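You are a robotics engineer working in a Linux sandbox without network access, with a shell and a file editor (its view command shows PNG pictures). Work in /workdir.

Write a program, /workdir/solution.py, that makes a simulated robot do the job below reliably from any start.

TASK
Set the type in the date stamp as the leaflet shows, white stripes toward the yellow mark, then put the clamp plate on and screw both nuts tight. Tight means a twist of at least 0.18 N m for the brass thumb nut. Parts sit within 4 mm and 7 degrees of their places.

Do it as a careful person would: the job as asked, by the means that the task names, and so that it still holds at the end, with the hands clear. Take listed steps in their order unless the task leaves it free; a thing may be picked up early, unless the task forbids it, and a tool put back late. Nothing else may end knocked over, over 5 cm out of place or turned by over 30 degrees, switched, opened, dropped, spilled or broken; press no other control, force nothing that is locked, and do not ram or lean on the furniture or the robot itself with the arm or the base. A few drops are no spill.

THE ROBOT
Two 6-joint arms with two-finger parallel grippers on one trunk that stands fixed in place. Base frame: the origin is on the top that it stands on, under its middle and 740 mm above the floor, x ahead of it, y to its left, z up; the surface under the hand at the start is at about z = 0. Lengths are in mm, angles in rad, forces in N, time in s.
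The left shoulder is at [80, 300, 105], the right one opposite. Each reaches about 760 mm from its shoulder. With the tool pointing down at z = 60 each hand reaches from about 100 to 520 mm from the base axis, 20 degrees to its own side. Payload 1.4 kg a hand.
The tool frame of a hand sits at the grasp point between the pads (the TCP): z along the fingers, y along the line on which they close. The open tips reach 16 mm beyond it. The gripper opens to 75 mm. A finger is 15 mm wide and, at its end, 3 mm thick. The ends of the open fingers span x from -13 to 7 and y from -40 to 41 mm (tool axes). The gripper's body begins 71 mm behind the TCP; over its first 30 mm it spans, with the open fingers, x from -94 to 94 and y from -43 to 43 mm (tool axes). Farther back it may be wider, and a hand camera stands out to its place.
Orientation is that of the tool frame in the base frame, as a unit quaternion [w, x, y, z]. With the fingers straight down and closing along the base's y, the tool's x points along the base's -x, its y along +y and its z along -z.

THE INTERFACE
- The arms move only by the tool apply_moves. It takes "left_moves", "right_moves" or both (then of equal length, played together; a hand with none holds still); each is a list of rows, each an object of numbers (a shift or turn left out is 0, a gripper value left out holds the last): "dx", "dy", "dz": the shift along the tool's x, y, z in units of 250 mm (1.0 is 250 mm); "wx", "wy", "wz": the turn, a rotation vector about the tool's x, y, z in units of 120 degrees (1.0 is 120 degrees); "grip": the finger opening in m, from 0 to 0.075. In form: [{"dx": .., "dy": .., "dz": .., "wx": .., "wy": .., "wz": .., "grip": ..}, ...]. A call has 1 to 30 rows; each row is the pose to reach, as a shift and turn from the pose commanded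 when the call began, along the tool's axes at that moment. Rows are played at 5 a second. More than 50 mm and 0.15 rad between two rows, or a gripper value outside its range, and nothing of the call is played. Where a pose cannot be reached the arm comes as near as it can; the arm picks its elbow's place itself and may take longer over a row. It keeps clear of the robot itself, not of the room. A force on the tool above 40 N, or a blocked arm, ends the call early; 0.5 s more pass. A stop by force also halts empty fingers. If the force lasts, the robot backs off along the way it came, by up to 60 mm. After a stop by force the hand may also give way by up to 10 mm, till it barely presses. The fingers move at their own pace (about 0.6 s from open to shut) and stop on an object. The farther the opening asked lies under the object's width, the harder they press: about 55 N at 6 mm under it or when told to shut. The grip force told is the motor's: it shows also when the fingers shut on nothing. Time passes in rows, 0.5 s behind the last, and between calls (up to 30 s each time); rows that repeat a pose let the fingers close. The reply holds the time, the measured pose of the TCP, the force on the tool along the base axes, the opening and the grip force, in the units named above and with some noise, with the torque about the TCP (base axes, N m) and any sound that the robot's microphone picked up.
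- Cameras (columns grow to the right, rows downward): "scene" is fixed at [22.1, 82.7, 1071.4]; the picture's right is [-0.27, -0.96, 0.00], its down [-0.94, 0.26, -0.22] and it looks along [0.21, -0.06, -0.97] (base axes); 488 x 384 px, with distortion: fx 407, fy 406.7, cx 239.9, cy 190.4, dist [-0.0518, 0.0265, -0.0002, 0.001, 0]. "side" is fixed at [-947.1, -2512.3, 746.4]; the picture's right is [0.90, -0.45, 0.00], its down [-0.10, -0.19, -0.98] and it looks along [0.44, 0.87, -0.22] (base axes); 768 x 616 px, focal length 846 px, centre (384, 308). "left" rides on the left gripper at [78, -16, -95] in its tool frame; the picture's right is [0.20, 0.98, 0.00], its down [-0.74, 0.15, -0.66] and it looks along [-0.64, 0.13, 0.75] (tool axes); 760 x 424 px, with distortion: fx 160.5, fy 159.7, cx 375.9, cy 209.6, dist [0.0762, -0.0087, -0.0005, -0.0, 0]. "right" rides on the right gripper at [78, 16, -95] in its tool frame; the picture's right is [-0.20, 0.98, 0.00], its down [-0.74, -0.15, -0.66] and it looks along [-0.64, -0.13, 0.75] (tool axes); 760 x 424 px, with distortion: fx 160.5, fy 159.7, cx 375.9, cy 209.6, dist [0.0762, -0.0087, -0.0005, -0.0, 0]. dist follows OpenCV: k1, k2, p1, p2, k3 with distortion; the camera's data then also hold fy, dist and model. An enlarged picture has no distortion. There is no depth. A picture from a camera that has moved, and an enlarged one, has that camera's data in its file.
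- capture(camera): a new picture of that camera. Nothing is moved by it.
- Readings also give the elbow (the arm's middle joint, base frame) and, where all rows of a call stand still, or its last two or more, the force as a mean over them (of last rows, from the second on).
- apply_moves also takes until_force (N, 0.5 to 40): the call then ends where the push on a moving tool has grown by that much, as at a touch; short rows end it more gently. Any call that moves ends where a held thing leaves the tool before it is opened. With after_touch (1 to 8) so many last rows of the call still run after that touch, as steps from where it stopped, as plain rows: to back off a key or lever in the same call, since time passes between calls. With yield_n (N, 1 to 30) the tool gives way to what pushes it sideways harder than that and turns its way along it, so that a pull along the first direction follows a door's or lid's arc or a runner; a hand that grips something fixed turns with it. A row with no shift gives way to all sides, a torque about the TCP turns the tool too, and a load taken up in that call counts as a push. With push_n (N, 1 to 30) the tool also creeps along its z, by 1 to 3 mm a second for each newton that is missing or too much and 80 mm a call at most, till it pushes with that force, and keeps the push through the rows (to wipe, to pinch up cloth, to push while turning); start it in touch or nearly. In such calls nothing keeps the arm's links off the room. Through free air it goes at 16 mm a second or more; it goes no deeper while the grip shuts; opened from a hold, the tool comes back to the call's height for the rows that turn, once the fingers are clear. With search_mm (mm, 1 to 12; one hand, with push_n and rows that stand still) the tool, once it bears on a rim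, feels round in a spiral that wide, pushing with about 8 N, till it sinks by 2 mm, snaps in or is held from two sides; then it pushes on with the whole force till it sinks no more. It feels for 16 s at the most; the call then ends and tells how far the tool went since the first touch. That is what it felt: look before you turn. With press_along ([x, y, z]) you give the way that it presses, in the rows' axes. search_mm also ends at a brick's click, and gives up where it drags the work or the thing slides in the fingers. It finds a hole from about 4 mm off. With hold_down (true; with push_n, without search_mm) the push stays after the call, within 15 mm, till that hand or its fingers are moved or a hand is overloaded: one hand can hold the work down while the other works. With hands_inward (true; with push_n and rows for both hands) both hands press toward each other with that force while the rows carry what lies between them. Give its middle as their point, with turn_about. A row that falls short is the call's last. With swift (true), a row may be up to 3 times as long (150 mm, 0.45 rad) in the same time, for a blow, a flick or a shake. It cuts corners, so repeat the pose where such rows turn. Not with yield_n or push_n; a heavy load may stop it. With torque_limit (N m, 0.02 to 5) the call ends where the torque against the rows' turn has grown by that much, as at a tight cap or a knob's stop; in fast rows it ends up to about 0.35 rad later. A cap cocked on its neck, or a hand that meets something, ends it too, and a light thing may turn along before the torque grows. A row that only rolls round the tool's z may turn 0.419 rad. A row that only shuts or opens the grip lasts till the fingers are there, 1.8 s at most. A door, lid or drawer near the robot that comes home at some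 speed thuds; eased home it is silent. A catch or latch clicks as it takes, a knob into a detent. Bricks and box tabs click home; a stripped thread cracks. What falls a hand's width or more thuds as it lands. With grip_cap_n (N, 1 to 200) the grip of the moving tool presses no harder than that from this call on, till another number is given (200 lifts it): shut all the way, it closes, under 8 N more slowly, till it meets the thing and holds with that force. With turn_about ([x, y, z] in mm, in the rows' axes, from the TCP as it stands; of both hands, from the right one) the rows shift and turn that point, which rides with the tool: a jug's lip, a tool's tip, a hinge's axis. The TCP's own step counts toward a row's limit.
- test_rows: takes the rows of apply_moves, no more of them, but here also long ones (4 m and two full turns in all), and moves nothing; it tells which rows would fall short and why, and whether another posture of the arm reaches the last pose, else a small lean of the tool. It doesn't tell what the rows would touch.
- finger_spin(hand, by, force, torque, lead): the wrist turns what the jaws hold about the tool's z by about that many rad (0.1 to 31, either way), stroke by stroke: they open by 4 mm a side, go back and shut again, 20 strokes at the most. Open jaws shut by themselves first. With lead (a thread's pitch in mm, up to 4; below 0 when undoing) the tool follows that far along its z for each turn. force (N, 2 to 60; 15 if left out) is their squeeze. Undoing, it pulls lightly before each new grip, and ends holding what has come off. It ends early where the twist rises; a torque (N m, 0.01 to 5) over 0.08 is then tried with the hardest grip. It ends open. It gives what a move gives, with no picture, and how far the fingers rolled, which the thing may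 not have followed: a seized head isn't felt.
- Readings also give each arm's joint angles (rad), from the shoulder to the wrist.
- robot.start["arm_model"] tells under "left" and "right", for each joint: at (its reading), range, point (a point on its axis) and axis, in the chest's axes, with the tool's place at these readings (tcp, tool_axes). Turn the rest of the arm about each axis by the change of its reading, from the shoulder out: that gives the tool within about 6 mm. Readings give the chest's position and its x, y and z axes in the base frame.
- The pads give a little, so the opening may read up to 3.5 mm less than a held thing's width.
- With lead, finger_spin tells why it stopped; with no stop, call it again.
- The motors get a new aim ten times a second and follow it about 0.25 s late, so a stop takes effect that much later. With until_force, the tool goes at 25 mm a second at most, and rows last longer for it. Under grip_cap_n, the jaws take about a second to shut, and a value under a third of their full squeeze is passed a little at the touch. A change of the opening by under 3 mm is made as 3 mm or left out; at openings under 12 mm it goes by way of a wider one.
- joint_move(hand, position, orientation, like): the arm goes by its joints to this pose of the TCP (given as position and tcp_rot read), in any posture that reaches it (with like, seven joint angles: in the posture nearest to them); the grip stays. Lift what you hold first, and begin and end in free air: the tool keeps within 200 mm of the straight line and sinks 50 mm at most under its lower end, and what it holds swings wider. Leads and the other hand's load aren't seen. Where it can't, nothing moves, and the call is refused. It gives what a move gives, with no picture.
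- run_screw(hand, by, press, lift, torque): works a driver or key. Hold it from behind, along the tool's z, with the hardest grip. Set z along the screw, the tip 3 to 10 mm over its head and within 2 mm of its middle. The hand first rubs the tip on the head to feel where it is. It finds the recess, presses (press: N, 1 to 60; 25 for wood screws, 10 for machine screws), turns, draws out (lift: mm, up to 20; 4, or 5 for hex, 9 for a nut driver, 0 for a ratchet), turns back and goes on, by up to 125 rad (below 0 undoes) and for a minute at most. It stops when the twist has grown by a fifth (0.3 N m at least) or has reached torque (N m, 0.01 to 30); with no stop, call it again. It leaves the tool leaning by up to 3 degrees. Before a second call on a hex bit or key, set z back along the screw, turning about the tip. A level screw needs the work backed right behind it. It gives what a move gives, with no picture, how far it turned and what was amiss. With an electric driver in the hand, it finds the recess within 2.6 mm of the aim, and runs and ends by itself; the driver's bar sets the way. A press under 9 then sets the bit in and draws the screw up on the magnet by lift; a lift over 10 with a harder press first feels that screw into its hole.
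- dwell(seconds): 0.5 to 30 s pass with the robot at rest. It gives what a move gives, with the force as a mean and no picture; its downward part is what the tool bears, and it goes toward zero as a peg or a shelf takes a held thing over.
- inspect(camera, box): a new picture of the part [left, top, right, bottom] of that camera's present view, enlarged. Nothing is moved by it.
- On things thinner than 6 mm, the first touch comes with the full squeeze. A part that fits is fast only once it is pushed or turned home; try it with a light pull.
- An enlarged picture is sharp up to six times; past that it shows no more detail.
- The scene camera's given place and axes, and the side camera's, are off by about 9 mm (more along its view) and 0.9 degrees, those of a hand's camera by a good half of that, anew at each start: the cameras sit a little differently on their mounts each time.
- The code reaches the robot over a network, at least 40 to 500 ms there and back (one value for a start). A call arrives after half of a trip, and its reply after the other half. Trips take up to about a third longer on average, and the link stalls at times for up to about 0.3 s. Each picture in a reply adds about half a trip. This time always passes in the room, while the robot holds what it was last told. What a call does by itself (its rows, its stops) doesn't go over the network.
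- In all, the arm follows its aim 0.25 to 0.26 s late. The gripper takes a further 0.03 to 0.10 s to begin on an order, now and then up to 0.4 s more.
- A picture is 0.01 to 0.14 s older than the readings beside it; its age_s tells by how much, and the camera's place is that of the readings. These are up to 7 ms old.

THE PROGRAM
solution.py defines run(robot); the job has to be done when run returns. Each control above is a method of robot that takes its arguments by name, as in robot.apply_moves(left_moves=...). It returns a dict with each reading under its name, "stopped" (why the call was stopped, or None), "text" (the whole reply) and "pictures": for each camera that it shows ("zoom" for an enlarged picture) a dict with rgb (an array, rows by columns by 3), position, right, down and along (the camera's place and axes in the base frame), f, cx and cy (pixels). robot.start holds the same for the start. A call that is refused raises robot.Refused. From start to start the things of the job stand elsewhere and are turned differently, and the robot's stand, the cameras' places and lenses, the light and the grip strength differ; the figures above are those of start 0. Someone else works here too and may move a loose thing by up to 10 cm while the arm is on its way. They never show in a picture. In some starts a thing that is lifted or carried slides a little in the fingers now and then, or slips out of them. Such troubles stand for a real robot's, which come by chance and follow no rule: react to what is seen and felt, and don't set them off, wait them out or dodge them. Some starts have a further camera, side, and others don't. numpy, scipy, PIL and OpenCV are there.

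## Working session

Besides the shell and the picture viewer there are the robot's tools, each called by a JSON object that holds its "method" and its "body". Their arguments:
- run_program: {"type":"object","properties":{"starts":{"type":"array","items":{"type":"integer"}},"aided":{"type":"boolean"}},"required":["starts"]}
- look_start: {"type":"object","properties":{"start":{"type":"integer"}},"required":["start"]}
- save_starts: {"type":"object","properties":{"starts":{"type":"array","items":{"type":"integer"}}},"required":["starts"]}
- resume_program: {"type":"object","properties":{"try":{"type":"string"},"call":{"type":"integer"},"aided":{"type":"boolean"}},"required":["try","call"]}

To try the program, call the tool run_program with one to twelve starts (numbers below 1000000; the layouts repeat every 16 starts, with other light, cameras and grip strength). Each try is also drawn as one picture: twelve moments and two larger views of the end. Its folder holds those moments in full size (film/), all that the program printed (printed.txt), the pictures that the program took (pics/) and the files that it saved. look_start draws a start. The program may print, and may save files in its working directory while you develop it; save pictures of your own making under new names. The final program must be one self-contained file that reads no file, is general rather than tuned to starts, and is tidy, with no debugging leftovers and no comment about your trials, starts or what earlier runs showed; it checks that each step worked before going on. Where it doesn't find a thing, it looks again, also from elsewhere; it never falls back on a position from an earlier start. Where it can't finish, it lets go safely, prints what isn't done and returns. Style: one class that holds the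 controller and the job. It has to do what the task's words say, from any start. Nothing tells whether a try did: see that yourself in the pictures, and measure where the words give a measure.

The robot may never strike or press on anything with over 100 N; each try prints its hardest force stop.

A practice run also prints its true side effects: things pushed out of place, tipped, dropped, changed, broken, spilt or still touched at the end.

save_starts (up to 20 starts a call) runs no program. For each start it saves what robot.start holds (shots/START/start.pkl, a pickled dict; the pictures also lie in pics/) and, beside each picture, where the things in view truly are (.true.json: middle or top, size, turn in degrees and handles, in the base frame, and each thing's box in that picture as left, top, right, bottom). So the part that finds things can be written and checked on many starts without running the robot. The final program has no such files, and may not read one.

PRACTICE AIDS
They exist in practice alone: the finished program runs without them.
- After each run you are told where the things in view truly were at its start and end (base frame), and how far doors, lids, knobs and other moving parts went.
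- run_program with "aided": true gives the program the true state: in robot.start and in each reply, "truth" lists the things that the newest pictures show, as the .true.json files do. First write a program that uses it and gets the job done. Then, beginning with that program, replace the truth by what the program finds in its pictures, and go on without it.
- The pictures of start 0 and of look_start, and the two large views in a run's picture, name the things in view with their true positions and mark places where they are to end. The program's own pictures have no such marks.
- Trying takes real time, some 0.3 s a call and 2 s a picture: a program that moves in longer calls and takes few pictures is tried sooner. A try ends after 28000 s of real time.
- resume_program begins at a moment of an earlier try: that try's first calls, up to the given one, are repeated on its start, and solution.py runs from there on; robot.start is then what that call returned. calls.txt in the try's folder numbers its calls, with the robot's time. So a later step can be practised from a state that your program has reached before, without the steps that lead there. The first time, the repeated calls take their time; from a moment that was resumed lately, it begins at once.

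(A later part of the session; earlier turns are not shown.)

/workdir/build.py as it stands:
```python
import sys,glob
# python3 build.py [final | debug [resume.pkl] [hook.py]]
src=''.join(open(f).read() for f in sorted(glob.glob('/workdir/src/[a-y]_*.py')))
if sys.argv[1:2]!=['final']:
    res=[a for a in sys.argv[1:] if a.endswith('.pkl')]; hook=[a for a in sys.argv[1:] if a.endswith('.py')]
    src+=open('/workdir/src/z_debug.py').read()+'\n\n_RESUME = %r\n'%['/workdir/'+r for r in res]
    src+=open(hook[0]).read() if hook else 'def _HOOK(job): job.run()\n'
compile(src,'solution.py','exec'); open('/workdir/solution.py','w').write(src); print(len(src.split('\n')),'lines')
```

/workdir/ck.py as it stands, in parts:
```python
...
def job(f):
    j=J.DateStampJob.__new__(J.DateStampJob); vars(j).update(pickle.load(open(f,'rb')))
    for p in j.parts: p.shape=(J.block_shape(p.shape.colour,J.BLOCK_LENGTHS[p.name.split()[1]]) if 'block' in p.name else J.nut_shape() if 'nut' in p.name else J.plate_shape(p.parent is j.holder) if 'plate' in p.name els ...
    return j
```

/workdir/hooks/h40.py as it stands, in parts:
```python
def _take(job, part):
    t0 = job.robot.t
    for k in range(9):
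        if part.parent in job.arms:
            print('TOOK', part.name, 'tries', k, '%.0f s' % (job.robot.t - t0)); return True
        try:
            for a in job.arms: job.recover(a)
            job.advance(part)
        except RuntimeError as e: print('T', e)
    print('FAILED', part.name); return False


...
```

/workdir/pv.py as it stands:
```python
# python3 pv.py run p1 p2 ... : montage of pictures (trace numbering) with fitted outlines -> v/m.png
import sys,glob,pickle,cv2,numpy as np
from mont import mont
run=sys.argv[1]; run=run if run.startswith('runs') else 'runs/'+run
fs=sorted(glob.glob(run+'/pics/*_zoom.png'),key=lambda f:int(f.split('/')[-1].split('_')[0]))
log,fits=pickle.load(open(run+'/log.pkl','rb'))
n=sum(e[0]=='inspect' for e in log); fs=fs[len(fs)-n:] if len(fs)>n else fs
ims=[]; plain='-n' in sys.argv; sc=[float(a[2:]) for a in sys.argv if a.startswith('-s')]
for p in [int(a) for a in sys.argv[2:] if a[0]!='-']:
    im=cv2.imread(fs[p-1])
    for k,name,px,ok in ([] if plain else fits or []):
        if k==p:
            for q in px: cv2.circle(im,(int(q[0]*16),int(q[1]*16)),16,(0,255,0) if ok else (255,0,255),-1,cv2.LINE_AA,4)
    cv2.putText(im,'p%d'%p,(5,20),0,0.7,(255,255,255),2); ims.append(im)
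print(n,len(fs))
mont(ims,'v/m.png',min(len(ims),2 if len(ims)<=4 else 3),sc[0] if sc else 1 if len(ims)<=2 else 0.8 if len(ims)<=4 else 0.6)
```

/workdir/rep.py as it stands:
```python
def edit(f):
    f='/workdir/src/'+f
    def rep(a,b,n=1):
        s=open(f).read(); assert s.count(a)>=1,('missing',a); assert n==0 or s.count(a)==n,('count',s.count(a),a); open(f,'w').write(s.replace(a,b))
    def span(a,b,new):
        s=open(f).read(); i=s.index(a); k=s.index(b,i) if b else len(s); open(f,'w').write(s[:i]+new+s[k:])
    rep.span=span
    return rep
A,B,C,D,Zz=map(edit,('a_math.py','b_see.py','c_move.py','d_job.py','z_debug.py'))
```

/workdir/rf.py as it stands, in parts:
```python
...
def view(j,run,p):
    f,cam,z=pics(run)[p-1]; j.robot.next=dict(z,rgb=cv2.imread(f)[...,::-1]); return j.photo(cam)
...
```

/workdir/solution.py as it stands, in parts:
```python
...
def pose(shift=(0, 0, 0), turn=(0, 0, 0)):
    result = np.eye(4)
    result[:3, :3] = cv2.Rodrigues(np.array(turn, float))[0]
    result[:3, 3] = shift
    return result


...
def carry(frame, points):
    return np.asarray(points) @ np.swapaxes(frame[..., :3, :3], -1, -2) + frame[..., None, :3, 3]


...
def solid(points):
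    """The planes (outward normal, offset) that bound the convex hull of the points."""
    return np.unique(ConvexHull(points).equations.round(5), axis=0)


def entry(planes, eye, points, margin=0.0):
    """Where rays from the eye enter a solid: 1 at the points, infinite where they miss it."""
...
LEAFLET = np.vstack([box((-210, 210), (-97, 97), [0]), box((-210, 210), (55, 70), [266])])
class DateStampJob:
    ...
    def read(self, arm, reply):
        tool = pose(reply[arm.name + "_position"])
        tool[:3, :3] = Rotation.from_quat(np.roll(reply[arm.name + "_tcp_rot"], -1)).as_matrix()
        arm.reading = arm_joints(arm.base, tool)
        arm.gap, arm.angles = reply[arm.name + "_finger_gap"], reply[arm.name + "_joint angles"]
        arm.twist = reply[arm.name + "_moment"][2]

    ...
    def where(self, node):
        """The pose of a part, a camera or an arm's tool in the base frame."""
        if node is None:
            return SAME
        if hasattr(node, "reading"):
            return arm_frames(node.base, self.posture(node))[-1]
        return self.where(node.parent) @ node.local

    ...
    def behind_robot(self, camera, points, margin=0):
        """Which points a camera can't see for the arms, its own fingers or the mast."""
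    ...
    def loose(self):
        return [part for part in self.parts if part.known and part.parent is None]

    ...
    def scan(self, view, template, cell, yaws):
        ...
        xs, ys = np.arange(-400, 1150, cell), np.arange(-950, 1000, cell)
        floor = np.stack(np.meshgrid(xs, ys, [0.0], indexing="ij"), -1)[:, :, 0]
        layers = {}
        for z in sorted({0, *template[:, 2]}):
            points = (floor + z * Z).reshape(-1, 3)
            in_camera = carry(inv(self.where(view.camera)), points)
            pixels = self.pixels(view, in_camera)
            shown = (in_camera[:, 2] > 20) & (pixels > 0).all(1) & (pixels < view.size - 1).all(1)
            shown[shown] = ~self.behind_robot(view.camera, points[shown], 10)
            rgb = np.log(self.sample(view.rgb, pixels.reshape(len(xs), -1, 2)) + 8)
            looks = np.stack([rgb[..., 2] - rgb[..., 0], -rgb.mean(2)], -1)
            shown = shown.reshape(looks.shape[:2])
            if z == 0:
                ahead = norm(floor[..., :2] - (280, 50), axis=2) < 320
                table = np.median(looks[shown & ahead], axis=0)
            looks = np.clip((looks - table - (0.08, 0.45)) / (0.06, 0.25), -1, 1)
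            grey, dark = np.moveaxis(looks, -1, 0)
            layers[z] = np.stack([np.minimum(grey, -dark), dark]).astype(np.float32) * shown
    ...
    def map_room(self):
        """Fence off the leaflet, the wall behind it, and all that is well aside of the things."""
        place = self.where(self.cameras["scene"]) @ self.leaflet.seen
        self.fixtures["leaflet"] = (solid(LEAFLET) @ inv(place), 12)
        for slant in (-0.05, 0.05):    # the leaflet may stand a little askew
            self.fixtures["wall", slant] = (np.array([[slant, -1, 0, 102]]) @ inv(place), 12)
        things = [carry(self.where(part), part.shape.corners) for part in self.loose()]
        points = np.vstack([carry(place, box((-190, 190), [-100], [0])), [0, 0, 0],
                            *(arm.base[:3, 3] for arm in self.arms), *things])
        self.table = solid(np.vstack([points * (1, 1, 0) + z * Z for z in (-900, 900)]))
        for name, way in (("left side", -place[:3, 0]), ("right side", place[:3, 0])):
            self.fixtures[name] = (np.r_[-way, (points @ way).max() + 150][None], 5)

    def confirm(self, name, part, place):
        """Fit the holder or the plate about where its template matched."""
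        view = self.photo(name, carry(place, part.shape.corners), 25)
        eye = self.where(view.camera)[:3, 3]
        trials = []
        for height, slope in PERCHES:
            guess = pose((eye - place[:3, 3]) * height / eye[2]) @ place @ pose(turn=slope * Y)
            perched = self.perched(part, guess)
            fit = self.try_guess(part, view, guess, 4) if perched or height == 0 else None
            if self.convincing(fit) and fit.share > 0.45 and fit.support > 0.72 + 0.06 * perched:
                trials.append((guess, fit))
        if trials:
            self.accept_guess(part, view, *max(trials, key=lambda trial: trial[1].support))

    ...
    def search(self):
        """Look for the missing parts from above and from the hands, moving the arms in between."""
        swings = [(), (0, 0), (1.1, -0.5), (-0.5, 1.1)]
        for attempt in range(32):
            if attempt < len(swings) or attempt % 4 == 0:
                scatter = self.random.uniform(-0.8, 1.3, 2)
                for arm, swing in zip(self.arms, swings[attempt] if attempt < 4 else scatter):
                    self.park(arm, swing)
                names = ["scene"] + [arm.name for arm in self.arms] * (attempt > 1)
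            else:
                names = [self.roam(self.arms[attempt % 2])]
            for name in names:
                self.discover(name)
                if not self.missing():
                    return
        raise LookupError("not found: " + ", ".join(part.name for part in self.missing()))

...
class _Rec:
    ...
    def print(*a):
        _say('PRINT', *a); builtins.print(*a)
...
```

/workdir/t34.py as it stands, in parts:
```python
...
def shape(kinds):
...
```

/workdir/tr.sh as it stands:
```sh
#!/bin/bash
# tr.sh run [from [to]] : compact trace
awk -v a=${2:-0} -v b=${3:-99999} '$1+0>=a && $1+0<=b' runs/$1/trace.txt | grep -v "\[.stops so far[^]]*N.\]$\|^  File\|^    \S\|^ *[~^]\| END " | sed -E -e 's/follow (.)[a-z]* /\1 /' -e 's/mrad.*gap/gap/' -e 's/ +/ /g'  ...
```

```bash
cd /workdir && W=150 ./tr.sh 048_start130 | grep -E "fit clamp plate (left|right)" | awk '{print $2, $7, $9, $11}' | sort -k3 -r | head -8; python3 pv.py 048_start130 5 -s0.8; cat src/z_debug.py; sed -n 186,367p src/a_math.py
```

```text
p98 left 1.00 0.29
p98 left 1.00 0.20
p40 right 1.00 0.07
p96 left 0.95 0.22
p157 right 0.87 0.14
p184 left 0.87 0.12
p98 left 0.85 0.38
p72 right 0.85 0.06
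248 248


# ======================= DEBUG TAIL (not part of the final program) =======================
import pickle as _pk, time as _time, os as _os, traceback as _tb
np.set_printoptions(precision=2, suppress=True, linewidth=200)
_TR = []


class _Rec:
    def __init__(s, robot):
        s._r, s.start, s.Refused, s.log, s.t = robot, robot.start, robot.Refused, [], 0

    def __getattr__(s, name):
        def f(**kw):
            try:
                r = getattr(s._r, name)(**kw)
            except s._r.Refused as e:
                s.log.append((name, kw, {'refused': str(e)})); _say('REFUSED', name, e); raise
            s.log.append((name, kw, {k: (v if k != 'pictures' else {n: {a: b for a, b in p.items() if a != 'rgb'} for n, p in v.items()}) for k, v in r.items()}))
            s.t = r.get('t', s.t)
            extra = [l for l in r['text'].split('\n') if not l.startswith(('left_', 'right_', 'chest', 't:', 'left joints', 'right joints', 'stops so far')) and 'of its own' not in l]
            if extra or r['stopped']: _say('  REPLY', name, extra)
            return r
        return f


def _say(*a):
    r = _STATE.get('rec')
    line = ('%4d p%-3d %6.1f ' % (len(r.log), sum(e[0] == 'inspect' for e in r.log), r.t) if r else '') + ' '.join(str(x) for x in a)
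    with open('trace.txt', 'a') as f: f.write(line + '\n')


_STATE = {}


def _p6(M):
    return np.r_[M[:3, 3], np.degrees(Rotation.from_matrix(M[:3, :3]).as_rotvec())].round(1)


def _instrument():
    C = DateStampJob
    def wrap(name, after=None, before=None):
        orig = getattr(C, name)
        def f(self, *a, **k):
            if before: before(self, *a, **k)
            r = orig(self, *a, **k)
            if after: after(self, r, *a, **k)
            return r
        setattr(C, name, f)
    def after_fit(self, fit, part, view, expected, spread):
        n = sum(e[0] == 'inspect' for e in self.robot.log)
        if fit is None:
            _say('    fit', part.name, view.name, None); return
        d = between(expected, fit.seen)
        _say('    fit', part.name, view.name, 'sup %.2f share %.2f surp %.1f' % (fit.support, fit.share, fit.surprise), np.r_[d[:3], np.degrees(d[3:])].round(1))
        _STATE.setdefault('fits', []).append((n, part.name, fit.outline.pixel.astype(np.float32), self.convincing(fit)))
    wrap('fit', after_fit)
    wrap('identify', lambda s, r, v, b, c: _say('   identify', c, b.spot.round(), r and r.name, r and _p6(s.where(r)), r and r.facing))
    wrap('look', lambda s, r, n, p: _say('   look', n, p.name, r, _p6(p.local), 'facing', getattr(p, 'facing', 0)))
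    wrap('plan', lambda s, r, p: _say(' plan', p.name, r and ({'seated': r.seated, 'place': _p6(r.place)} if hasattr(r, 'place') else (r.arm.name, _p6(r.tool), r.width))))
    wrap('follow', lambda s, r, arm, ps, *a, **k: _say('    follow', arm.name, _p6(s.where(arm))[:3], 'err', (s.where(arm) - arm_frames(arm.base, ps[-1])[-1])[:3, 3].round(1), 'mrad', (1e3 * (s.posture(arm) - ps[-1])).round(), arm.rising, 'gap', arm.gap, 'F', s.robot.log[-1][2].get(arm.name + '_contact_force'), 'M', arm.twist))
    wrap('settle', lambda s, r, arm, t, *a, **k: _say('    settle', arm.name, between(s.where(arm), t)[:3].round(1), np.degrees(between(s.where(arm), t)[3:]).round(1), 'lag', (1e3 * (arm.reading - arm.command)).round()))
    wrap('turn_nut', lambda s, r, arm, nut, t, p: _say('   TURN', r, len(t), 'twist', arm.twist, nut.idle_twists[-3:], 'z', nut.local[2, 3].round(1)))
    wrap('register', lambda s, r, n: _say('   register', n, [np.degrees(a.offset).round(1) for a in s.arms if a.name == n], (s.cameras[n].local - s.cameras[n].parent.mount)[:3, 3].round(1)))
    wrap('fills', lambda s, r, b, v: _say('   fills', b.name, r))
    wrap('follow_holder', lambda s, r, n, sh: _say('   holder', n, r, _p6(s.holder.local)))
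    wrap('grip', lambda s, r, arm, g: _say('    grip', arm.name, g, arm.gap))
    wrap('miss', lambda s, r, p, seat: norm(r[3:]) < 0.2 and _say('   miss', p.name, np.r_[r[:3], np.degrees(r[3:])].round(2)))
    wrap('check_hold', lambda s, r, arm: _say('   hold', _p6(inv(arm.held.local))))
    wrap('find_leaflet', lambda s, r, v: _say(' leaflet', r, _p6(s.where(s.cameras['scene']) @ s.leaflet.seen)))
    for name in [n for n in ('search', 'visit', 'pick', 'set_down', 'insert_block', 'recover', 'park', 'discover', 'fit_plate', 'start_nut', 'tighten', 'shove', 'set_type', 'lay_aside', 'roam', 'shift_holder') if hasattr(C, n)]:
        wrap(name, before=lambda s, *a, _n=name, **k: _say(' >', _n, *[getattr(x, 'name', x) for x in a if isinstance(x, (str, float, int)) or hasattr(x, 'name')]))
    def checkpoint(self, part):
        n = len(self.robot.log) + _STATE.get('base', 0)
        _say('INSTALL', part.name, 'call', n, 'offsets', [np.degrees(a.offset).round(1) for a in self.arms])
        _pk.dump({k: v for k, v in vars(self).items() if k != 'robot'}, open('ck_%d.pkl' % n, 'wb'))
    wrap('install', before=checkpoint)


def _ck(job):
    _pk.dump({k: v for k, v in vars(job).items() if k != 'robot'}, open('ck_%d.pkl' % (len(job.robot.log) + _STATE.get('base', 0)), 'wb'))


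def run(robot):
    global print
    import builtins
    def print(*a):
        _say('PRINT', *a); builtins.print(*a)
    rec = _STATE['rec'] = _Rec(robot)
    _instrument()
    t0 = _time.time()
    try:
        if _RESUME:
            ck = min(_RESUME, key=lambda f: sum(norm(np.subtract(a.angles, robot.start[a.name + '_joint angles'])) for a in _pk.load(open(f, 'rb'))['arms']))
            job = DateStampJob.__new__(DateStampJob); vars(job).update(_pk.load(open(ck, 'rb'))); job.robot = rec
            _STATE['base'] = int(ck.split('_')[-1].split('.')[0]); _STATE['ck'] = ck; _say('RESUMED', ck)
            vars(job).setdefault('shift_due', True)
            for n in job.nuts: vars(n).setdefault('tight', any(n is t for t in vars(job).get('tight', [])))
            for p in job.parts:
                p.shape = (block_shape(p.shape.colour, BLOCK_LENGTHS[p.name.split()[1]]) if 'block' in p.name else nut_shape() if 'nut' in p.name else plate_shape(p.parent is job.holder) if 'plate' in p.name else holder_shape())
            fresh = _Rec(robot); fresh.start = _pk.load(open('/workdir/shots/0/start.pkl', 'rb'))
            for p, q in zip(job.parts, DateStampJob(fresh).parts): p.places = q.places
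            DateStampJob.survey = lambda s: None
        else:
            job = DateStampJob(rec)
        _HOOK(job)
    except Exception:
        _say(_tb.format_exc()); print(_tb.format_exc()[-600:])
    finally:
        _say('END', [(p.name, p.known, getattr(p.parent, 'name', None), _p6(job.where(p))) for p in job.parts])
        _pk.dump((rec.log, _STATE.get('fits')), open('log.pkl', 'wb'))
        builtins.print('sim %.0f s, wall %.0f s, %d calls' % (rec.t, _time.time() - t0, len(rec.log)))
BLOCK_HEIGHT, PLATE_THICKNESS, NUT_HEIGHT = 33.0, 8.0, 14.0
# A nut takes the thread this high over the plate. The twist (N m) that it is given is twice the
# 0.18 asked, as the torque is reckoned from the motors.
THREAD_LENGTH, THREAD_PITCH, NUT_TWIST = 6.0, 1.0, 0.36
TURN_STEPS = 52    # strokes are planned in so many steps to the full turn
# The leaflet's steps: the red row away from the yellow mark, then the blue one, each from the
# left as seen from the mark.
ROWS = {"red": SLOT_Y, "blue": -SLOT_Y}
BLOCK_LENGTHS = {"year": 36, "month": 28, "day": 19, "word": 46}
# The short blocks go in first, while there is room beside them for the fingers.
SETTING_ORDER = ("day", "month", "year", "word")
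SMALL_PART_COLOURS = ("red", "blue", "brass")
# A part that was dropped may lie on other things: heights and slopes to try, and the added doubt.
PERCHES = [(0, 0), (32, 0), (50, 0), (12, 0), (28, -0.2), (28, 0.2)]
PERCH_DOUBT = np.array([6, 6, 10, 0.1, 0.1, 0.03])
# For each kind of edge: the mix of red, green and blue that drops across it from inside to
# outside (None where any change counts), how large a drop is a clear one as a share of the
# picture's brightness, and how much the edge has to say on whether a fit is right.
EDGE_KINDS = {"red": ((1, -1.15, 0), 0.15, 1), "blue": ((-1, 0, 1), 0.15, 1),
              "brass": ((0.5, 0.5, -1.25), 0.15, 0.15), "dark": ((-0.33, -0.33, -0.33), 0.25, 1),
              "hollow": ((-0.33, -0.33, -0.33), 0.07, 1), "rim": ((0.33, 0.33, 0.33), 0.1, 1),
              "steel": ((0.33, 0.33, 0.33), 0.15, 1), "face": (None, 0.12, 1),
              "bore": (None, 0.07, 2)}


def tints(rgb, level):
    """For each colour of the parts, where the pixels have it."""
    red, green, blue = np.moveaxis(np.log(rgb + 8), -1, 0)
    return {"red": (red - green > 0.45) & (green - blue < 0.45), "blue": blue - red > 0.25,
            "brass": (green - blue > 0.7) & (red - green < 0.7),
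            "dark": rgb.mean(-1) < 0.65 * level}


def hull_edges(points, kind):
    """Edges of a convex body; each is in outline where just one of its faces is seen."""
    hull = ConvexHull(points)
    faces = hull.equations
    return [(*points[np.delete(hull.simplices[i], k)], faces[i], faces[j],
             faces[i, :3] + faces[j, :3], kind)
            for i, others in enumerate(hull.neighbors) for k, j in enumerate(others)
            if i < j and faces[i, :3] @ faces[j, :3] < 0.999]


def flat_edges(corners, kind, up=1):
    """Edges of a polygon that lies in a top face, or in a bottom face."""
    face, never = up * np.r_[Z, -corners[0, 2]], np.array([0, 0, 0, -1])
    return [(a, b, face, never, (a + b) / 2 - corners.mean(0), kind)
            for a, b in zip(corners, np.roll(corners, 1, 0))]


def make_shape(colour, bodies, edges, spacing, rounding=0.0):
    """A union of convex bodies with points along its edges."""
    samples = []
    for a, b, *rest in edges:
        count = max(1, round(norm(b - a) / spacing))
        samples += [(a + (b - a) * (k + 0.5) / count, (b - a) / count, *rest) for k in range(count)]
    point, stride, face, other_face, outward, kind = map(np.array, zip(*samples))
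    corners = np.vstack(bodies)
    low, high = corners.min(0) - rounding, corners.max(0) + rounding
    return Record(colour=colour, corners=corners, rounding=rounding, top=bodies[0][:, 2].max(),
                  centre=(low + high) / 2, radius=norm(high - low) / 2,
                  solids=[solid(body) - [0, 0, 0, rounding] for body in bodies],
                  bounds=solid(corners) - [0, 0, 0, rounding], point=point, stride=stride,
                  face=face, other_face=other_face, outward=outward, kind=kind,
                  grasps=[], rests=[SAME], twins=SAME[None], mark=None, guesses=[SAME], hollows=[])


def make_grasps(closing, width, point, pinch, leans, cost=0.0):
    """Grasps that put the tool's point `pinch` on `point`, leaning about the closing line."""
    return [Record(tool=pose(point, turn * Z) @ pose(turn=np.radians(lean) * Y) @ DOWN
                   @ pose(-np.array(pinch)), width=width, cost=cost)
            for turn in closing for lean in leans]


def block_shape(colour, length):
    inner = np.array([-1, 1]) * (length / 2 - 0.8)
    bodies = [box(inner, (-8.2, 8.2), (0.8, 9.2)),
              box(inner, (-6.2, 6.2), (0.8, BLOCK_HEIGHT - 0.8))]
    edges = [edge for body in bodies for edge in hull_edges(body, colour)]
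    shape = make_shape(colour, bodies, edges, 1.6, 0.8)
    leans, from_below = (0, -12, 12, 24, 34, 42, 48, -24, -42, 66, -66), (132, -132, 156, -156, 180)
    for lean in leans:    # the fingertips stay above the foot
        height = 23.5 + 4.5 * abs(np.sin(np.radians(lean)))
        shape.grasps += make_grasps((0, np.pi), 14, (0, 0, height), (-5, 0, 8), [lean])
    shape.grasps += make_grasps((0, np.pi), 18, (0, 0, 5), (-5, 0, 8), from_below, 0.2)
    shape.grasps += make_grasps((np.pi / 2, -np.pi / 2), length, (0, 0, 17), (0, 0, 13),
                                leans + from_below, 0.2)
    for turn in (1.66 * X, -1.66 * X, np.pi / 2 * Y, -np.pi / 2 * Y, np.pi * X):    # tumbled
        points = carry(pose(turn=turn), shape.corners)
        shape.rests.append(pose((*-points.mean(0)[:2], 0.8 - points[:, 2].min()), turn))
    shape.mark = Record(y=7.1, half=0.3 * length, z=23, plain=14, height=4.5, mix=(0, 1, 0))
    return shape


def nut_shape():
    """A knurled wheel on a hub. The knurl mirrors what is round it; the flat faces show better."""
    wheel = np.vstack([ring(12.8, 4), ring(12.8, NUT_HEIGHT)])
    hub = np.vstack([ring(8, 0, 8), ring(8, 4, 8)])
    edges = (hull_edges(wheel, "brass") + flat_edges(ring(12.35, NUT_HEIGHT), "face")
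             + flat_edges(ring(3.3, NUT_HEIGHT, 12), "bore")
             + flat_edges(ring(12.35, 4), "face", -1) + flat_edges(ring(7.8, 0), "bore", -1))
    shape = make_shape("brass", [wheel, hub], edges, 2)
    leans = (0, -12, 12, 18, 24, 34, 42, 48, -24, -42, 132, 140, -132, -140)
    shape.grasps = make_grasps([0], 26, (0, 0, 7), (0, 0, 12), leans)
    shape.rests += [pose(12.8 * Z, np.pi / 2 * Y) @ pose(-7 * Z), pose(NUT_HEIGHT * Z, np.pi * Y)]
    shape.twins = spins(24)
    return shape


def plate_shape(seated=False):
    """A frame with two windows; once it is seated, the type fills them and only its rim shows."""
    spans = [((-122, -66), (-29, 29)), ((66, 122), (-29, 29)), ((-122, 122), (-29, -22.75)),
             ((-122, 122), (22.75, 29)), ((-122, 122), (-7.25, 7.25))]
    bodies = [box(*np.array([xs, ys, (0, PLATE_THICKNESS)]) + (1, -1)) for xs, ys in spans]
    edges = [edge for body in bodies for edge in hull_edges(body, "dark")]
    if seated:    # its long lower edges are lost in their mirror image on the holder
        edges = [(a, b, *rest) for a, b, *rest in hull_edges(np.vstack(bodies), "dark")
                 if max(a[2], b[2]) > 2 or a[0] == b[0]]
        edges += flat_edges(rectangle((-121, 121), (-28, 28), PLATE_THICKNESS - 1), "face")
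    shape = make_shape("dark", bodies, edges, 3, 1.0)
    shape.grasps = make_grasps([0], 58, (0, 0, 1.5), (0, 0, 16), (0, -10, 10, 20, -20, 30))
    for x in (-60, -30, 30, 60):    # for where its middle is hemmed in
        shape.grasps += make_grasps([0], 58, (x, 0, 1.5), (0, 0, 16), (0, 15), abs(x) / 20)
    shape.hollows = box((-50, 0, 50), ROWS.values(), [1])
    shape.twins = spins(2)
    return shape


def holder_shape():
    edges = flat_edges(rectangle((-122, 122), (-31, 31), HOLDER_TOP), "rim")
    for y in ROWS.values():
        edges += flat_edges(rectangle((-66, 66), (y - 9.8, y + 9.8), HOLDER_TOP), "hollow")
    studs = [box((x - 3, x + 3), (-3, 3), (HOLDER_TOP, STUD_TOP)) for x in (-STUD_X, STUD_X)]
    shape = make_shape("grey", [box((-122, 122), (-31, 31), (0, HOLDER_TOP)), *studs], edges, 3)
    shape.grasps = make_grasps((0, np.pi), 62, (0, 0, 8), (-3, 0, 16), (0, -12, 12, 24))
    shape.mark = Record(y=31.3, half=52, z=12, plain=26, height=10, mix=(0, 1, -1))
    return shape


def stud_shape():
    """What shows of a stud above the clamp plate."""
    body = np.vstack([ring(3, HOLDER_TOP + PLATE_THICKNESS, 12), ring(3, STUD_TOP - 0.8, 12),
                      ring(2.2, STUD_TOP, 12)])
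    shape = make_shape("steel", [body], hull_edges(body, "steel"), 0.5)
    shape.guesses += [pose(shift) for shift in ring(2.5, 0, 6)]
    return shape


def fingertip_shape(gap):
    bodies = [finger_points(FINGER[:3], side, gap) for side in (-1, 1)]
    edges = [e for b in bodies for e in hull_edges(b, "dark") if max(e[0][2], e[1][2]) > 0]
    return make_shape("dark", bodies, edges, 0.8)


def lattice(xs, ys, z, weights):
    """Template points for a search: x, y, z and the weights of greyness and of darkness."""
    return [(x, y, z, *weights) for x in xs for y in ys]


def slab_template(z, weights, bare):
    """The holder or the plate; unless it is bare, only its ends count."""
    xs = np.linspace(-112, 112, 9) if bare else np.array([-114, -98, -82, 82, 98, 114])
    against = -0.9 * np.array(weights)
    return np.array(lattice(xs, (-24, 0, 24), z, weights) + lattice(xs, (-42, 42), z, against)
                    + lattice((-134, 134), np.linspace(-24, 24, 5), z, against))


def leaflet_template():
    """A pale sheet that slopes up from the table, with rows of dark pictures on it."""
    xs = np.linspace(-190, 190, 11)
    rows = [(xs, z, (0.5, -0.5)) for z in (18, 96, 140)]
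    rows += [(xs, 208, (0.5, 0)), ((-70, -40, -10, 20, 85, 115, 145, 175), 60, (0, 1.6)),
             ((125, 155, 185), 178, (0, 1.2))]
    sheet = [point for row, z, weights in rows
             for point in lattice(row, [0.59 * z - 96], z, weights)]
    return np.array(sheet + lattice(xs, [-114], 0, (-1.4, 0))
                    + lattice((-232, 232), (-95, -70), 0, (-1.6, 0)))


LEAFLET = np.vstack([box((-210, 210), (-97, 97), [0]), box((-210, 210), (55, 70), [266])])
```

View /workdir/v/m.png

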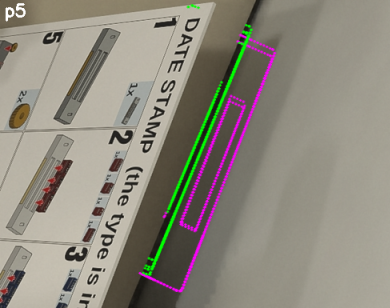

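```bash
cd /workdir && python3 pv.py 048_start130 6 7 -s1.2; sed -n 215,400p src/b_see.py
```

```text
248 248
    @staticmethod
    def sample(image, pixels):
        grid = pixels.reshape(len(pixels), -1, 2).astype(np.float32)
        values = cv2.remap(image, grid, None, cv2.INTER_LINEAR, borderMode=cv2.BORDER_REPLICATE)
        return values.reshape(pixels.shape[:-1] + image.shape[2:])

    def ground(self, view, pixel, height):
        """The point at that height in the base frame which a pixel shows."""
        camera = self.where(view.camera)
        ray = camera[:3, :3] @ np.r_[(pixel - view.centre) / view.f, 1]
        return camera[:3, 3] + ray * (height - camera[2, 3]) / min(ray[2], -1e-3)

    def behind_robot(self, camera, points, margin=0):
        """Which points a camera can't see for the arms, its own fingers or the mast."""
        eye = self.where(camera)[:3, 3]
        rays, lengths = unit(points - eye), norm(points - eye, axis=1)
        hidden = np.zeros(len(points), bool)
        for planes, _ in self.mast:
            hidden |= entry(planes, eye, points, margin) < 1
        for arm in self.arms:
            centres, radii = self.spheres(arm, self.posture(arm), arm.gap)
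            if camera.parent is arm:
                keep = (norm(centres - eye, axis=1) > radii + 55) & (radii > 20)
                centres, radii = centres[keep], radii[keep]
                to_tool = inv(self.where(arm))
                for side, sections in itertools.product((-1, 1), (FINGER[:3], FINGER[2:])):
                    planes = solid(finger_points(sections, side, arm.gap))
                    hidden |= entry(planes @ to_tool, eye, points, 1.2) < 1
            along = rays @ (centres - eye).T
            near = ((centres - eye) ** 2).sum(1) - along ** 2 < (radii + margin) ** 2
            hidden |= (near & (along > 0) & (along < lengths[:, None])).any(1)
        return hidden

    def hidden(self, part, camera, points):
        """Which points are covered, or stand against something of the part's own colour."""
        if part.name == "fingertips":
            return np.zeros(len(points), bool)
        eye = self.where(camera)[:3, 3]
        hidden = self.behind_robot(camera, points)
        if "leaflet" in self.fixtures:
            hidden |= entry(self.fixtures["leaflet"][0], eye, points) < 1
        for other in self.parts:
            if other.known and other is not (self.holder if part.name == "stud" else part):
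                to_other = inv(self.where(other))
                limit = np.inf if other.shape.colour == part.shape.colour else 1
                margin = -2 if other is self.holder and part is self.plate else 0.8
                for planes in other.shape.solids:
                    hidden |= entry(planes @ to_other, eye, points, margin) < limit
        return hidden

    def outline(self, part, view, seen):
        """The points of a part's outline that a picture should show if it has this pose."""
        shape, eye = part.shape, inv(seen)[:, 3]
        keep = (shape.face @ eye > 0) != (shape.other_face @ eye > 0)
        point, kind = shape.point[keep], shape.kind[keep]
        across = np.cross(unit(point - eye[:3]), shape.stride[keep])
        out = unit(across) * np.sign((across * shape.outward[keep]).sum(1))[:, None]
        point = point + shape.rounding * out
        probe = point + 0.7 * out
        free = np.all([entry(planes, eye[:3], probe) == np.inf for planes in shape.solids], 0)
        in_camera = carry(seen, point)
        pixel = self.pixels(view, in_camera)
        keep = ((free | (kind != shape.colour)) & (in_camera[:, 2] > 15)
                & (pixel > 4).all(1) & (pixel < view.size - 5).all(1))
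        scale = view.f / np.maximum(in_camera[:, 2], 1)
        weight = np.minimum(norm(across, axis=1) * scale / 4, 1) * [EDGE_KINDS[k][2] for k in kind]
        whole = weight[free | (kind != shape.colour)].sum()
        probe = carry(self.where(view.camera) @ seen, probe[keep])
        keep[keep] = ~self.hidden(part, view.camera, probe)
        normal = (out @ seen[:3, :3].T)[keep, :2]
        scale = scale[keep] / norm(normal, axis=1)
        slope = np.c_[out, np.cross(point, out)][keep] * scale[:, None]
        if shape.colour == "brass":
            slope[:, 5] = 0
        return Record(pixel=pixel[keep], normal=unit(normal), slope=slope, scale=scale,
                      kind=kind[keep], weight=weight[keep], share=weight[keep].sum() / whole)

    def edge_scores(self, view, outline, reach):
        """Along each outline point's normal: how clear an edge is at each pixel, and just where."""
        steps = np.arange(-reach - 3, reach + 4)
        normal = outline.normal[:, None, None]
        grid = (outline.pixel[:, None, None] + normal * steps[:, None, None]
                + normal[..., ::-1] * [1, -1] * np.array([[-2], [0], [2]]))
        profile = self.sample(view.rgb, grid).mean(2)
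        drop = profile[:, :-4] + profile[:, 1:-3] - profile[:, 3:-1] - profile[:, 4:]
        drop /= 2 * view.level
        inside = tints(profile[:, :-6], view.level)
        strength = np.zeros(drop.shape[:2])
        allowed = np.ones((len(drop), 2 * reach + 1), bool)
        for kind, (mix, clear, _) in EDGE_KINDS.items():
            rows = outline.kind == kind
            strength[rows] = (drop[rows] @ mix if mix else norm(drop[rows], axis=2)) / clear
            if kind == "rim":
                strength[rows] = np.hypot(strength[rows], drop[rows] @ (-0.9, 0, 1.1) / 0.05)
            if kind in inside:
                allowed[rows] = inside[kind][rows]
        before, here, after = strength[:, :-2], strength[:, 1:-1], strength[:, 2:]
        peak = allowed & (here >= before) & (here > after) & (here > 0.35)
        exact = steps[3:-3] + 0.5 * (before - after) / np.minimum(before - 2 * here + after, -1e-9)
        return np.where(peak, here / (here + 0.7), 0).astype(np.float32), np.where(peak, exact, 0)

    def rough_fit(self, part, view, seen, spread):
        """Search the likely poses for the one whose outline meets most edges."""
        outline = self.outline(part, view, seen)
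        if len(outline.pixel) < 12:
            return seen
        wander = np.sqrt(((outline.slope @ spread) * outline.slope).sum(1).mean())
        reach = int(np.clip(4 * wander + 4, 8, 110))
        scores = self.edge_scores(view, outline, reach)[0]
        weight = 60 * outline.weight / outline.weight.sum()
        mean, cover, firmness = np.zeros(6), 1.5 * spread, inv(spread)
        for blur in np.geomspace(max(wander / 2.5, 1.5), 1.2, 8):
            table = np.minimum(cv2.GaussianBlur(scores, (0, 1), blur) * 2.5 * blur, 0.8)
            steps = mean + self.random.normal(size=(700, 6)) @ np.linalg.cholesky(cover).T
            columns = np.clip(np.rint(steps @ outline.slope.T).astype(int) + reach, 0, 2 * reach)
            merit = table[np.arange(len(table)), columns] @ weight
            merit -= (steps @ firmness * steps).sum(1) / 4
            best = steps[np.argsort(-merit)[:30]]
            mean, cover = best[:10].mean(0), 1.3 * np.cov(best.T) + 0.05 * cover
        return moved(seen, mean)

    def fit(self, part, view, expected, spread):
        """Fit a part's outline to a picture, near the pose expected; None if it doesn't show."""
        spread = spread + np.diag(np.repeat([0.3, 0.003], 3) ** 2)
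        seen, firmness = self.rough_fit(part, view, expected, spread), inv(spread)
        for tolerance in (4, 2.5, 1.5, 1):
            outline = self.outline(part, view, seen)
            if outline.weight.sum() < 8:
                return None
            scores, places = self.edge_scores(view, outline, 12)
            width = tolerance * np.hypot(0.7, 0.2 * outline.scale)
            best = (scores / (1 + (places / width[:, None] / 1.5) ** 4)).argmax(1)
            score, miss = (table[np.arange(len(best)), best] for table in (scores, places))
            trust = (score > 0) * outline.weight / (0.3 ** 2 + (0.15 * outline.scale) ** 2)
            trust *= min(1, 20 / outline.weight.sum())
            step = np.zeros(6)
            for _ in range(3):
                error = miss - outline.slope @ step
                weighted = outline.slope.T * trust / (1 + (error / width) ** 2) ** 2
                information = weighted @ outline.slope
                step = np.linalg.solve(information + firmness,
                                       weighted @ miss - firmness @ between(expected, seen))
            seen = moved(seen, step)
        error = miss - outline.slope @ step
        offset = between(expected, seen)
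        support = np.average((score > 0) & (abs(error) < 1.5 * width), weights=outline.weight)
        return Record(seen=seen, information=information, pull=weighted @ error, outline=outline,
                      share=outline.share, support=support, surprise=offset @ firmness @ offset)

    @staticmethod
    def convincing(fit):
        """Whether enough of the outline shows, lies on edges, and is near where it was expected."""
        return fit is not None and fit.support > 0.62 and fit.share > 0.12 and fit.surprise < 30

    def track(self, part, view):
        """Refine a part's pose from a picture; tells whether it is where it was thought to be."""
        seen, _, spread = self.expectation(part, view.camera)
        fits = [self.fit(part, view, seen @ guess, spread) for guess in part.shape.guesses]
        fits = [fit for fit in fits if self.convincing(fit)]
        if not fits:
            return False
        self.absorb(part, view.camera, max(fits, key=lambda fit: fit.support * fit.share ** 0.3))
        self.read_mark(part, view)
        return True

    def read_mark(self, part, view):
        """See on which long side the stripe or yellow mark is, and count that side as -y."""
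        mark, place = part.shape.mark, self.where(part)
        if mark is None:
            return
        seen = inv(self.where(view.camera)) @ place
        eye = inv(seen)[:3, 3]
        side = np.sign(eye[1])
        heights = [mark.plain, *(mark.z + mark.height * np.linspace(-0.75, 0.75, 7))]
        xs = np.linspace(-mark.half, mark.half, 15)
        points = np.array([box(xs, [side * mark.y], [z]) for z in heights])
        pixels = self.pixels(view, carry(seen, points))
        hidden = self.hidden(part, view.camera, carry(place, points).reshape(-1, 3))
        inside = ((pixels > 2) & (pixels < view.size - 3)).all(2)
        clear = (inside & ~hidden.reshape(inside.shape)).all(0)
        if abs(eye[1]) < mark.y or clear.sum() < 7:
            return
        lengthwise = unit(pixels[-1, -1] - pixels[-1, 0])
        thickness = abs((pixels[-2, 7] - pixels[2, 7]) @ (lengthwise[::-1] * [1, -1]))
        lines = np.median(np.log(self.sample(view.rgb, pixels[:, clear]) + 8) @ mark.mix, axis=1)
        contrast = lines[1:].max() - lines[0]
```

View /workdir/v/m.png

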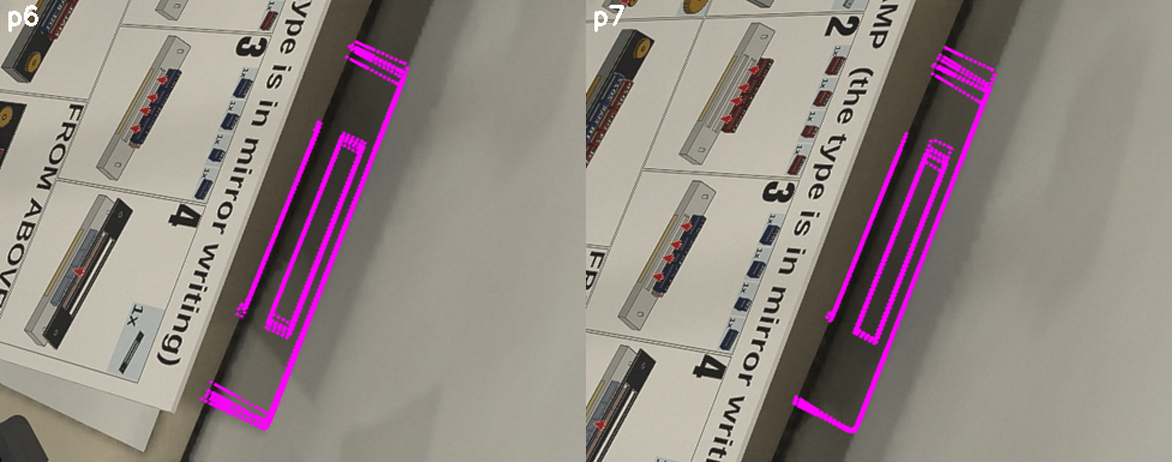

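```bash
cd /workdir && grep -n "fixtures" src/[a-d]*.py; grep -n "def outside" -A14 src/a_math.py; grep -n "def entry" -A14 src/a_math.py
```

```text
src/b_see.py:29:        self.fixtures = {}
src/b_see.py:254:        if "leaflet" in self.fixtures:
src/b_see.py:255:            hidden |= entry(self.fixtures["leaflet"][0], eye, points) < 1
src/b_see.py:427:            printed = entry(self.fixtures["leaflet"][0], eye, spot[None], -8)[0] < 1
src/b_see.py:586:        self.fixtures["leaflet"] = (solid(LEAFLET) @ inv(place), 12)
src/b_see.py:588:            self.fixtures["wall", slant] = (np.array([[slant, -1, 0, 102]]) @ inv(place), 12)
src/b_see.py:594:            self.fixtures[name] = (np.r_[-way, (points @ way).max() + 150][None], 5)
src/c_move.py:17:        """How far groups of spheres stay from the fixtures and the parts, beyond the margins."""
src/c_move.py:18:        obstacles = [(planes, 3) for planes, _ in self.body] + list(self.fixtures.values())
78:def outside(obstacles, centres, radii):
79-    """How far groups of spheres stay out of solids that are given as (planes, margin)."""
80-    points = np.c_[centres.reshape(-1, 3), np.ones(centres.size // 3)].T.astype(np.float32)
81-    room = np.min([(planes.astype(np.float32) @ points).max(0) - margin
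82-                   for planes, margin in obstacles], 0)
83-    return (room.reshape(centres.shape[:-1]) - radii).min(-1)
84-
85-
86-def solid(points):
87-    """The planes (outward normal, offset) that bound the convex hull of the points."""
88-    return np.unique(ConvexHull(points).equations.round(5), axis=0)
89-
90-
91-def entry(planes, eye, points, margin=0.0):
92-    """Where rays from the eye enter a solid: 1 at the points, infinite where they miss it."""
91:def entry(planes, eye, points, margin=0.0):
92-    """Where rays from the eye enter a solid: 1 at the points, infinite where they miss it."""
93-    gap = margin - planes @ np.r_[eye, 1]
94-    rate = (points - eye) @ planes[:, :3].T + 1e-9
95-    first = np.where(rate < 0, gap / rate, 0).max(-1)
96-    last = np.where(rate > 0, gap / rate, np.inf).min(-1)
97-    return np.where(first < last, first, np.inf)
98-
99-
100-# --------------------------------------------------------------------------------- the robot
101-
102-UPPER_ARM, FOREARM, WRIST, HAND, OFFSET = 264.0, (245.0, 0.0, 60.0), 73.95, 166.3, 44.0
103-LINKS = [((0, 0, 0), Z), ((20, 0, 0), Y), ((0, 0, UPPER_ARM), Y), (FOREARM, Y),
104-         ((WRIST, 0, 0), Z), ((0, 0, 0), X)]
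105-FLANGE = pose((HAND, 0, -OFFSET), np.pi / 2 * Y)
```

```bash
cd /workdir && python3 - <<'E'
from rep import *
B('''        self.fixtures = {}
''','''        self.fixtures, self.screens = {}, []
''')
B('''    def hidden(self, part, camera, points):''','''    def behind_leaflet(self, camera, points):
        """Which points a camera can't see for the leaflet or the wall at its back."""
        eye = self.where(camera)[:3, 3]
        return np.any([entry(planes, eye, points) < 1 for planes in self.screens], 0)

    def hidden(self, part, camera, points):''')
B('''        hidden = self.behind_robot(camera, points)
        if "leaflet" in self.fixtures:
            hidden |= entry(self.fixtures["leaflet"][0], eye, points) < 1
''','''        hidden = self.behind_robot(camera, points) | self.behind_leaflet(camera, points)
''')
B('''            shown[shown] = ~self.behind_robot(view.camera, points[shown], 10)
''','''            shown[shown] = ~(self.behind_robot(view.camera, points[shown], 10)
                             | self.behind_leaflet(view.camera, points[shown]))
''')
B('''        things = [carry(self.where(part), part.shape.corners) for part in self.loose()]
''','''        self.screens = [solid(LEAFLET) @ inv(place), np.array([[0, -1, 0, 95]]) @ inv(place)]
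        things = [carry(self.where(part), part.shape.corners) for part in self.loose()]
''')
A('''# A part that was dropped may lie on other things: heights and slopes to try, and the added doubt.
PERCHES = [(0, 0), (32, 0), (50, 0), (12, 0), (28, -0.2), (28, 0.2)]
''','''# A part that was dropped may lie on other things: heights and tilts to try, and the added doubt.
PERCHES = [(0, 0 * X), (32, 0 * X), (50, 0 * X), (12, 0 * X), (28, -0.2 * Y), (28, 0.2 * Y),
           (16, -0.5 * X), (16, 0.5 * X), (28, -0.95 * X), (28, 0.95 * X)]
''')
B('''        for height, slope in PERCHES:
            guess = pose((eye - place[:3, 3]) * height / eye[2]) @ place @ pose(turn=slope * Y)
''','''        for height, tilt in PERCHES:
            guess = pose((eye - place[:3, 3]) * height / eye[2]) @ place @ pose(turn=tilt)
''')
Zz('''            vars(job).setdefault('shift_due', True)
''','''            vars(job).setdefault('shift_due', True)
            if 'screens' not in vars(job):
                _L = job.where(job.cameras['scene']) @ job.leaflet.seen; job.screens = [solid(LEAFLET) @ inv(_L), np.array([[0, -1, 0, 95]]) @ inv(_L)]
''')
s=open('hooks/h40.py').read()
s=s.replace("except RuntimeError as e: print('T', e)","except RuntimeError as e: print('T', e)\n        except LookupError as e: print('L', e); break")
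open('hooks/h40.py','w').write(s)
E
cat ck.py | head -30; python3 build.py debug runs/046_start136/ck_363.pkl runs/046_start130/ck_290.pkl runs/046_start133/ck_309.pkl runs/046_start143/ck_289.pkl hooks/h40.py; sed -i 's/for attempt in range(32):/for attempt in range(9):/' solution.py
```

```text
from dry import *
np.set_printoptions(linewidth=200,precision=2,suppress=True)
def job(f):
    j=J.DateStampJob.__new__(J.DateStampJob); vars(j).update(pickle.load(open(f,'rb')))
    for p in j.parts: p.shape=(J.block_shape(p.shape.colour,J.BLOCK_LENGTHS[p.name.split()[1]]) if 'block' in p.name else J.nut_shape() if 'nut' in p.name else J.plate_shape(p.parent is j.holder) if 'plate' in p.name else J.holder_shape())
    return j
2347 lines
```

{"method": "resume_program", "body": {"try": "046_start130", "call": 290}}

```text
start 130: the program ran to its end; ended at 441 s after 113 calls; force stops 0; side effects: none; picture: runs/049_start130/film.png
truly, at the start (base frame, mm): type holder middle [317.0, 164.0, 24.0], turned -137.0 degrees; red word block middle [428.0, 401.0, 17.0], turned -67.0 degrees; red day block middle [276.0, -31.0, 17.0], turned 98.0 degrees; red month block middle [245.0, 226.0, 17.0], turned 117.0 degrees; red year block middle [78.0, -110.0, 17.0], turned 161.0 degrees; blue word block middle [157.0, 34.0, 17.0], turned -109.0 degrees; blue day block middle [675.0, 311.0, 17.0], turned -40.0 degrees; blue month block middle [242.0, -106.0, 17.0], turned -16.0 degrees; blue year block middle [549.0, 342.0, 17.0], turned -140.0 degrees; clamp plate middle [405.0, 80.0, 4.0], turned 65.0 degrees; brass thumb nut middle [482.0, 258.0, 7.0], turned 69.0 degrees; brass thumb nut middle [86.0, -37.0, 7.0], turned 28.0 degrees; date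 stamp leaflet middle [528.0, -63.0, 133.0], turned -133.0 degrees
truly, at the end (base frame, mm): type holder middle [317.0, 164.0, 24.0], turned -137.0 degrees; red word block middle [297.0, 125.0, 37.0], turned -137.0 degrees; red day block middle [321.0, 147.0, 37.0], turned -137.0 degrees; red month block middle [338.0, 163.0, 37.0], turned -137.0 degrees; red year block middle [362.0, 185.0, 37.0], turned -137.0 degrees; blue word block middle [276.0, 146.0, 37.0], turned -137.0 degrees; blue day block middle [300.0, 169.0, 37.0], turned -136.0 degrees; blue month block middle [317.0, 185.0, 37.0], turned -137.0 degrees; blue year block middle [341.0, 207.0, 37.0], turned -137.0 degrees; clamp plate middle [361.0, 277.0, 20.0], turned -178.0 degrees; brass thumb nut middle [482.0, 258.0, 7.0], turned 69.0 degrees; brass thumb nut middle [86.0, -37.0, 7.0], turned 28.0 degrees; date stamp leaflet middle [528.0, -63.0, 133.0], turned -133.0 degrees
TOOK clamp plate tries 1 13 s
DROP clamp plate [-103.7    7.8   62.     0.     0.     9. ]
TOOK clamp plate tries 1 31 s
DROP clamp plate [-104.6  -37.5   62.     0.     0.   132.7]
T the clamp plate isn't where it was
T the clamp plate isn't where it was
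T the clamp plate isn't where it was
T the clamp plate isn't where it was
T the clamp plate isn't where it was
T the clamp plate isn't where it was
T the clamp plate isn't where it was
T the clamp plate isn't where it was
T the clamp plate isn't where it was
FAILED clamp plate
sim 441 s, wall 211 s, 113 calls
```

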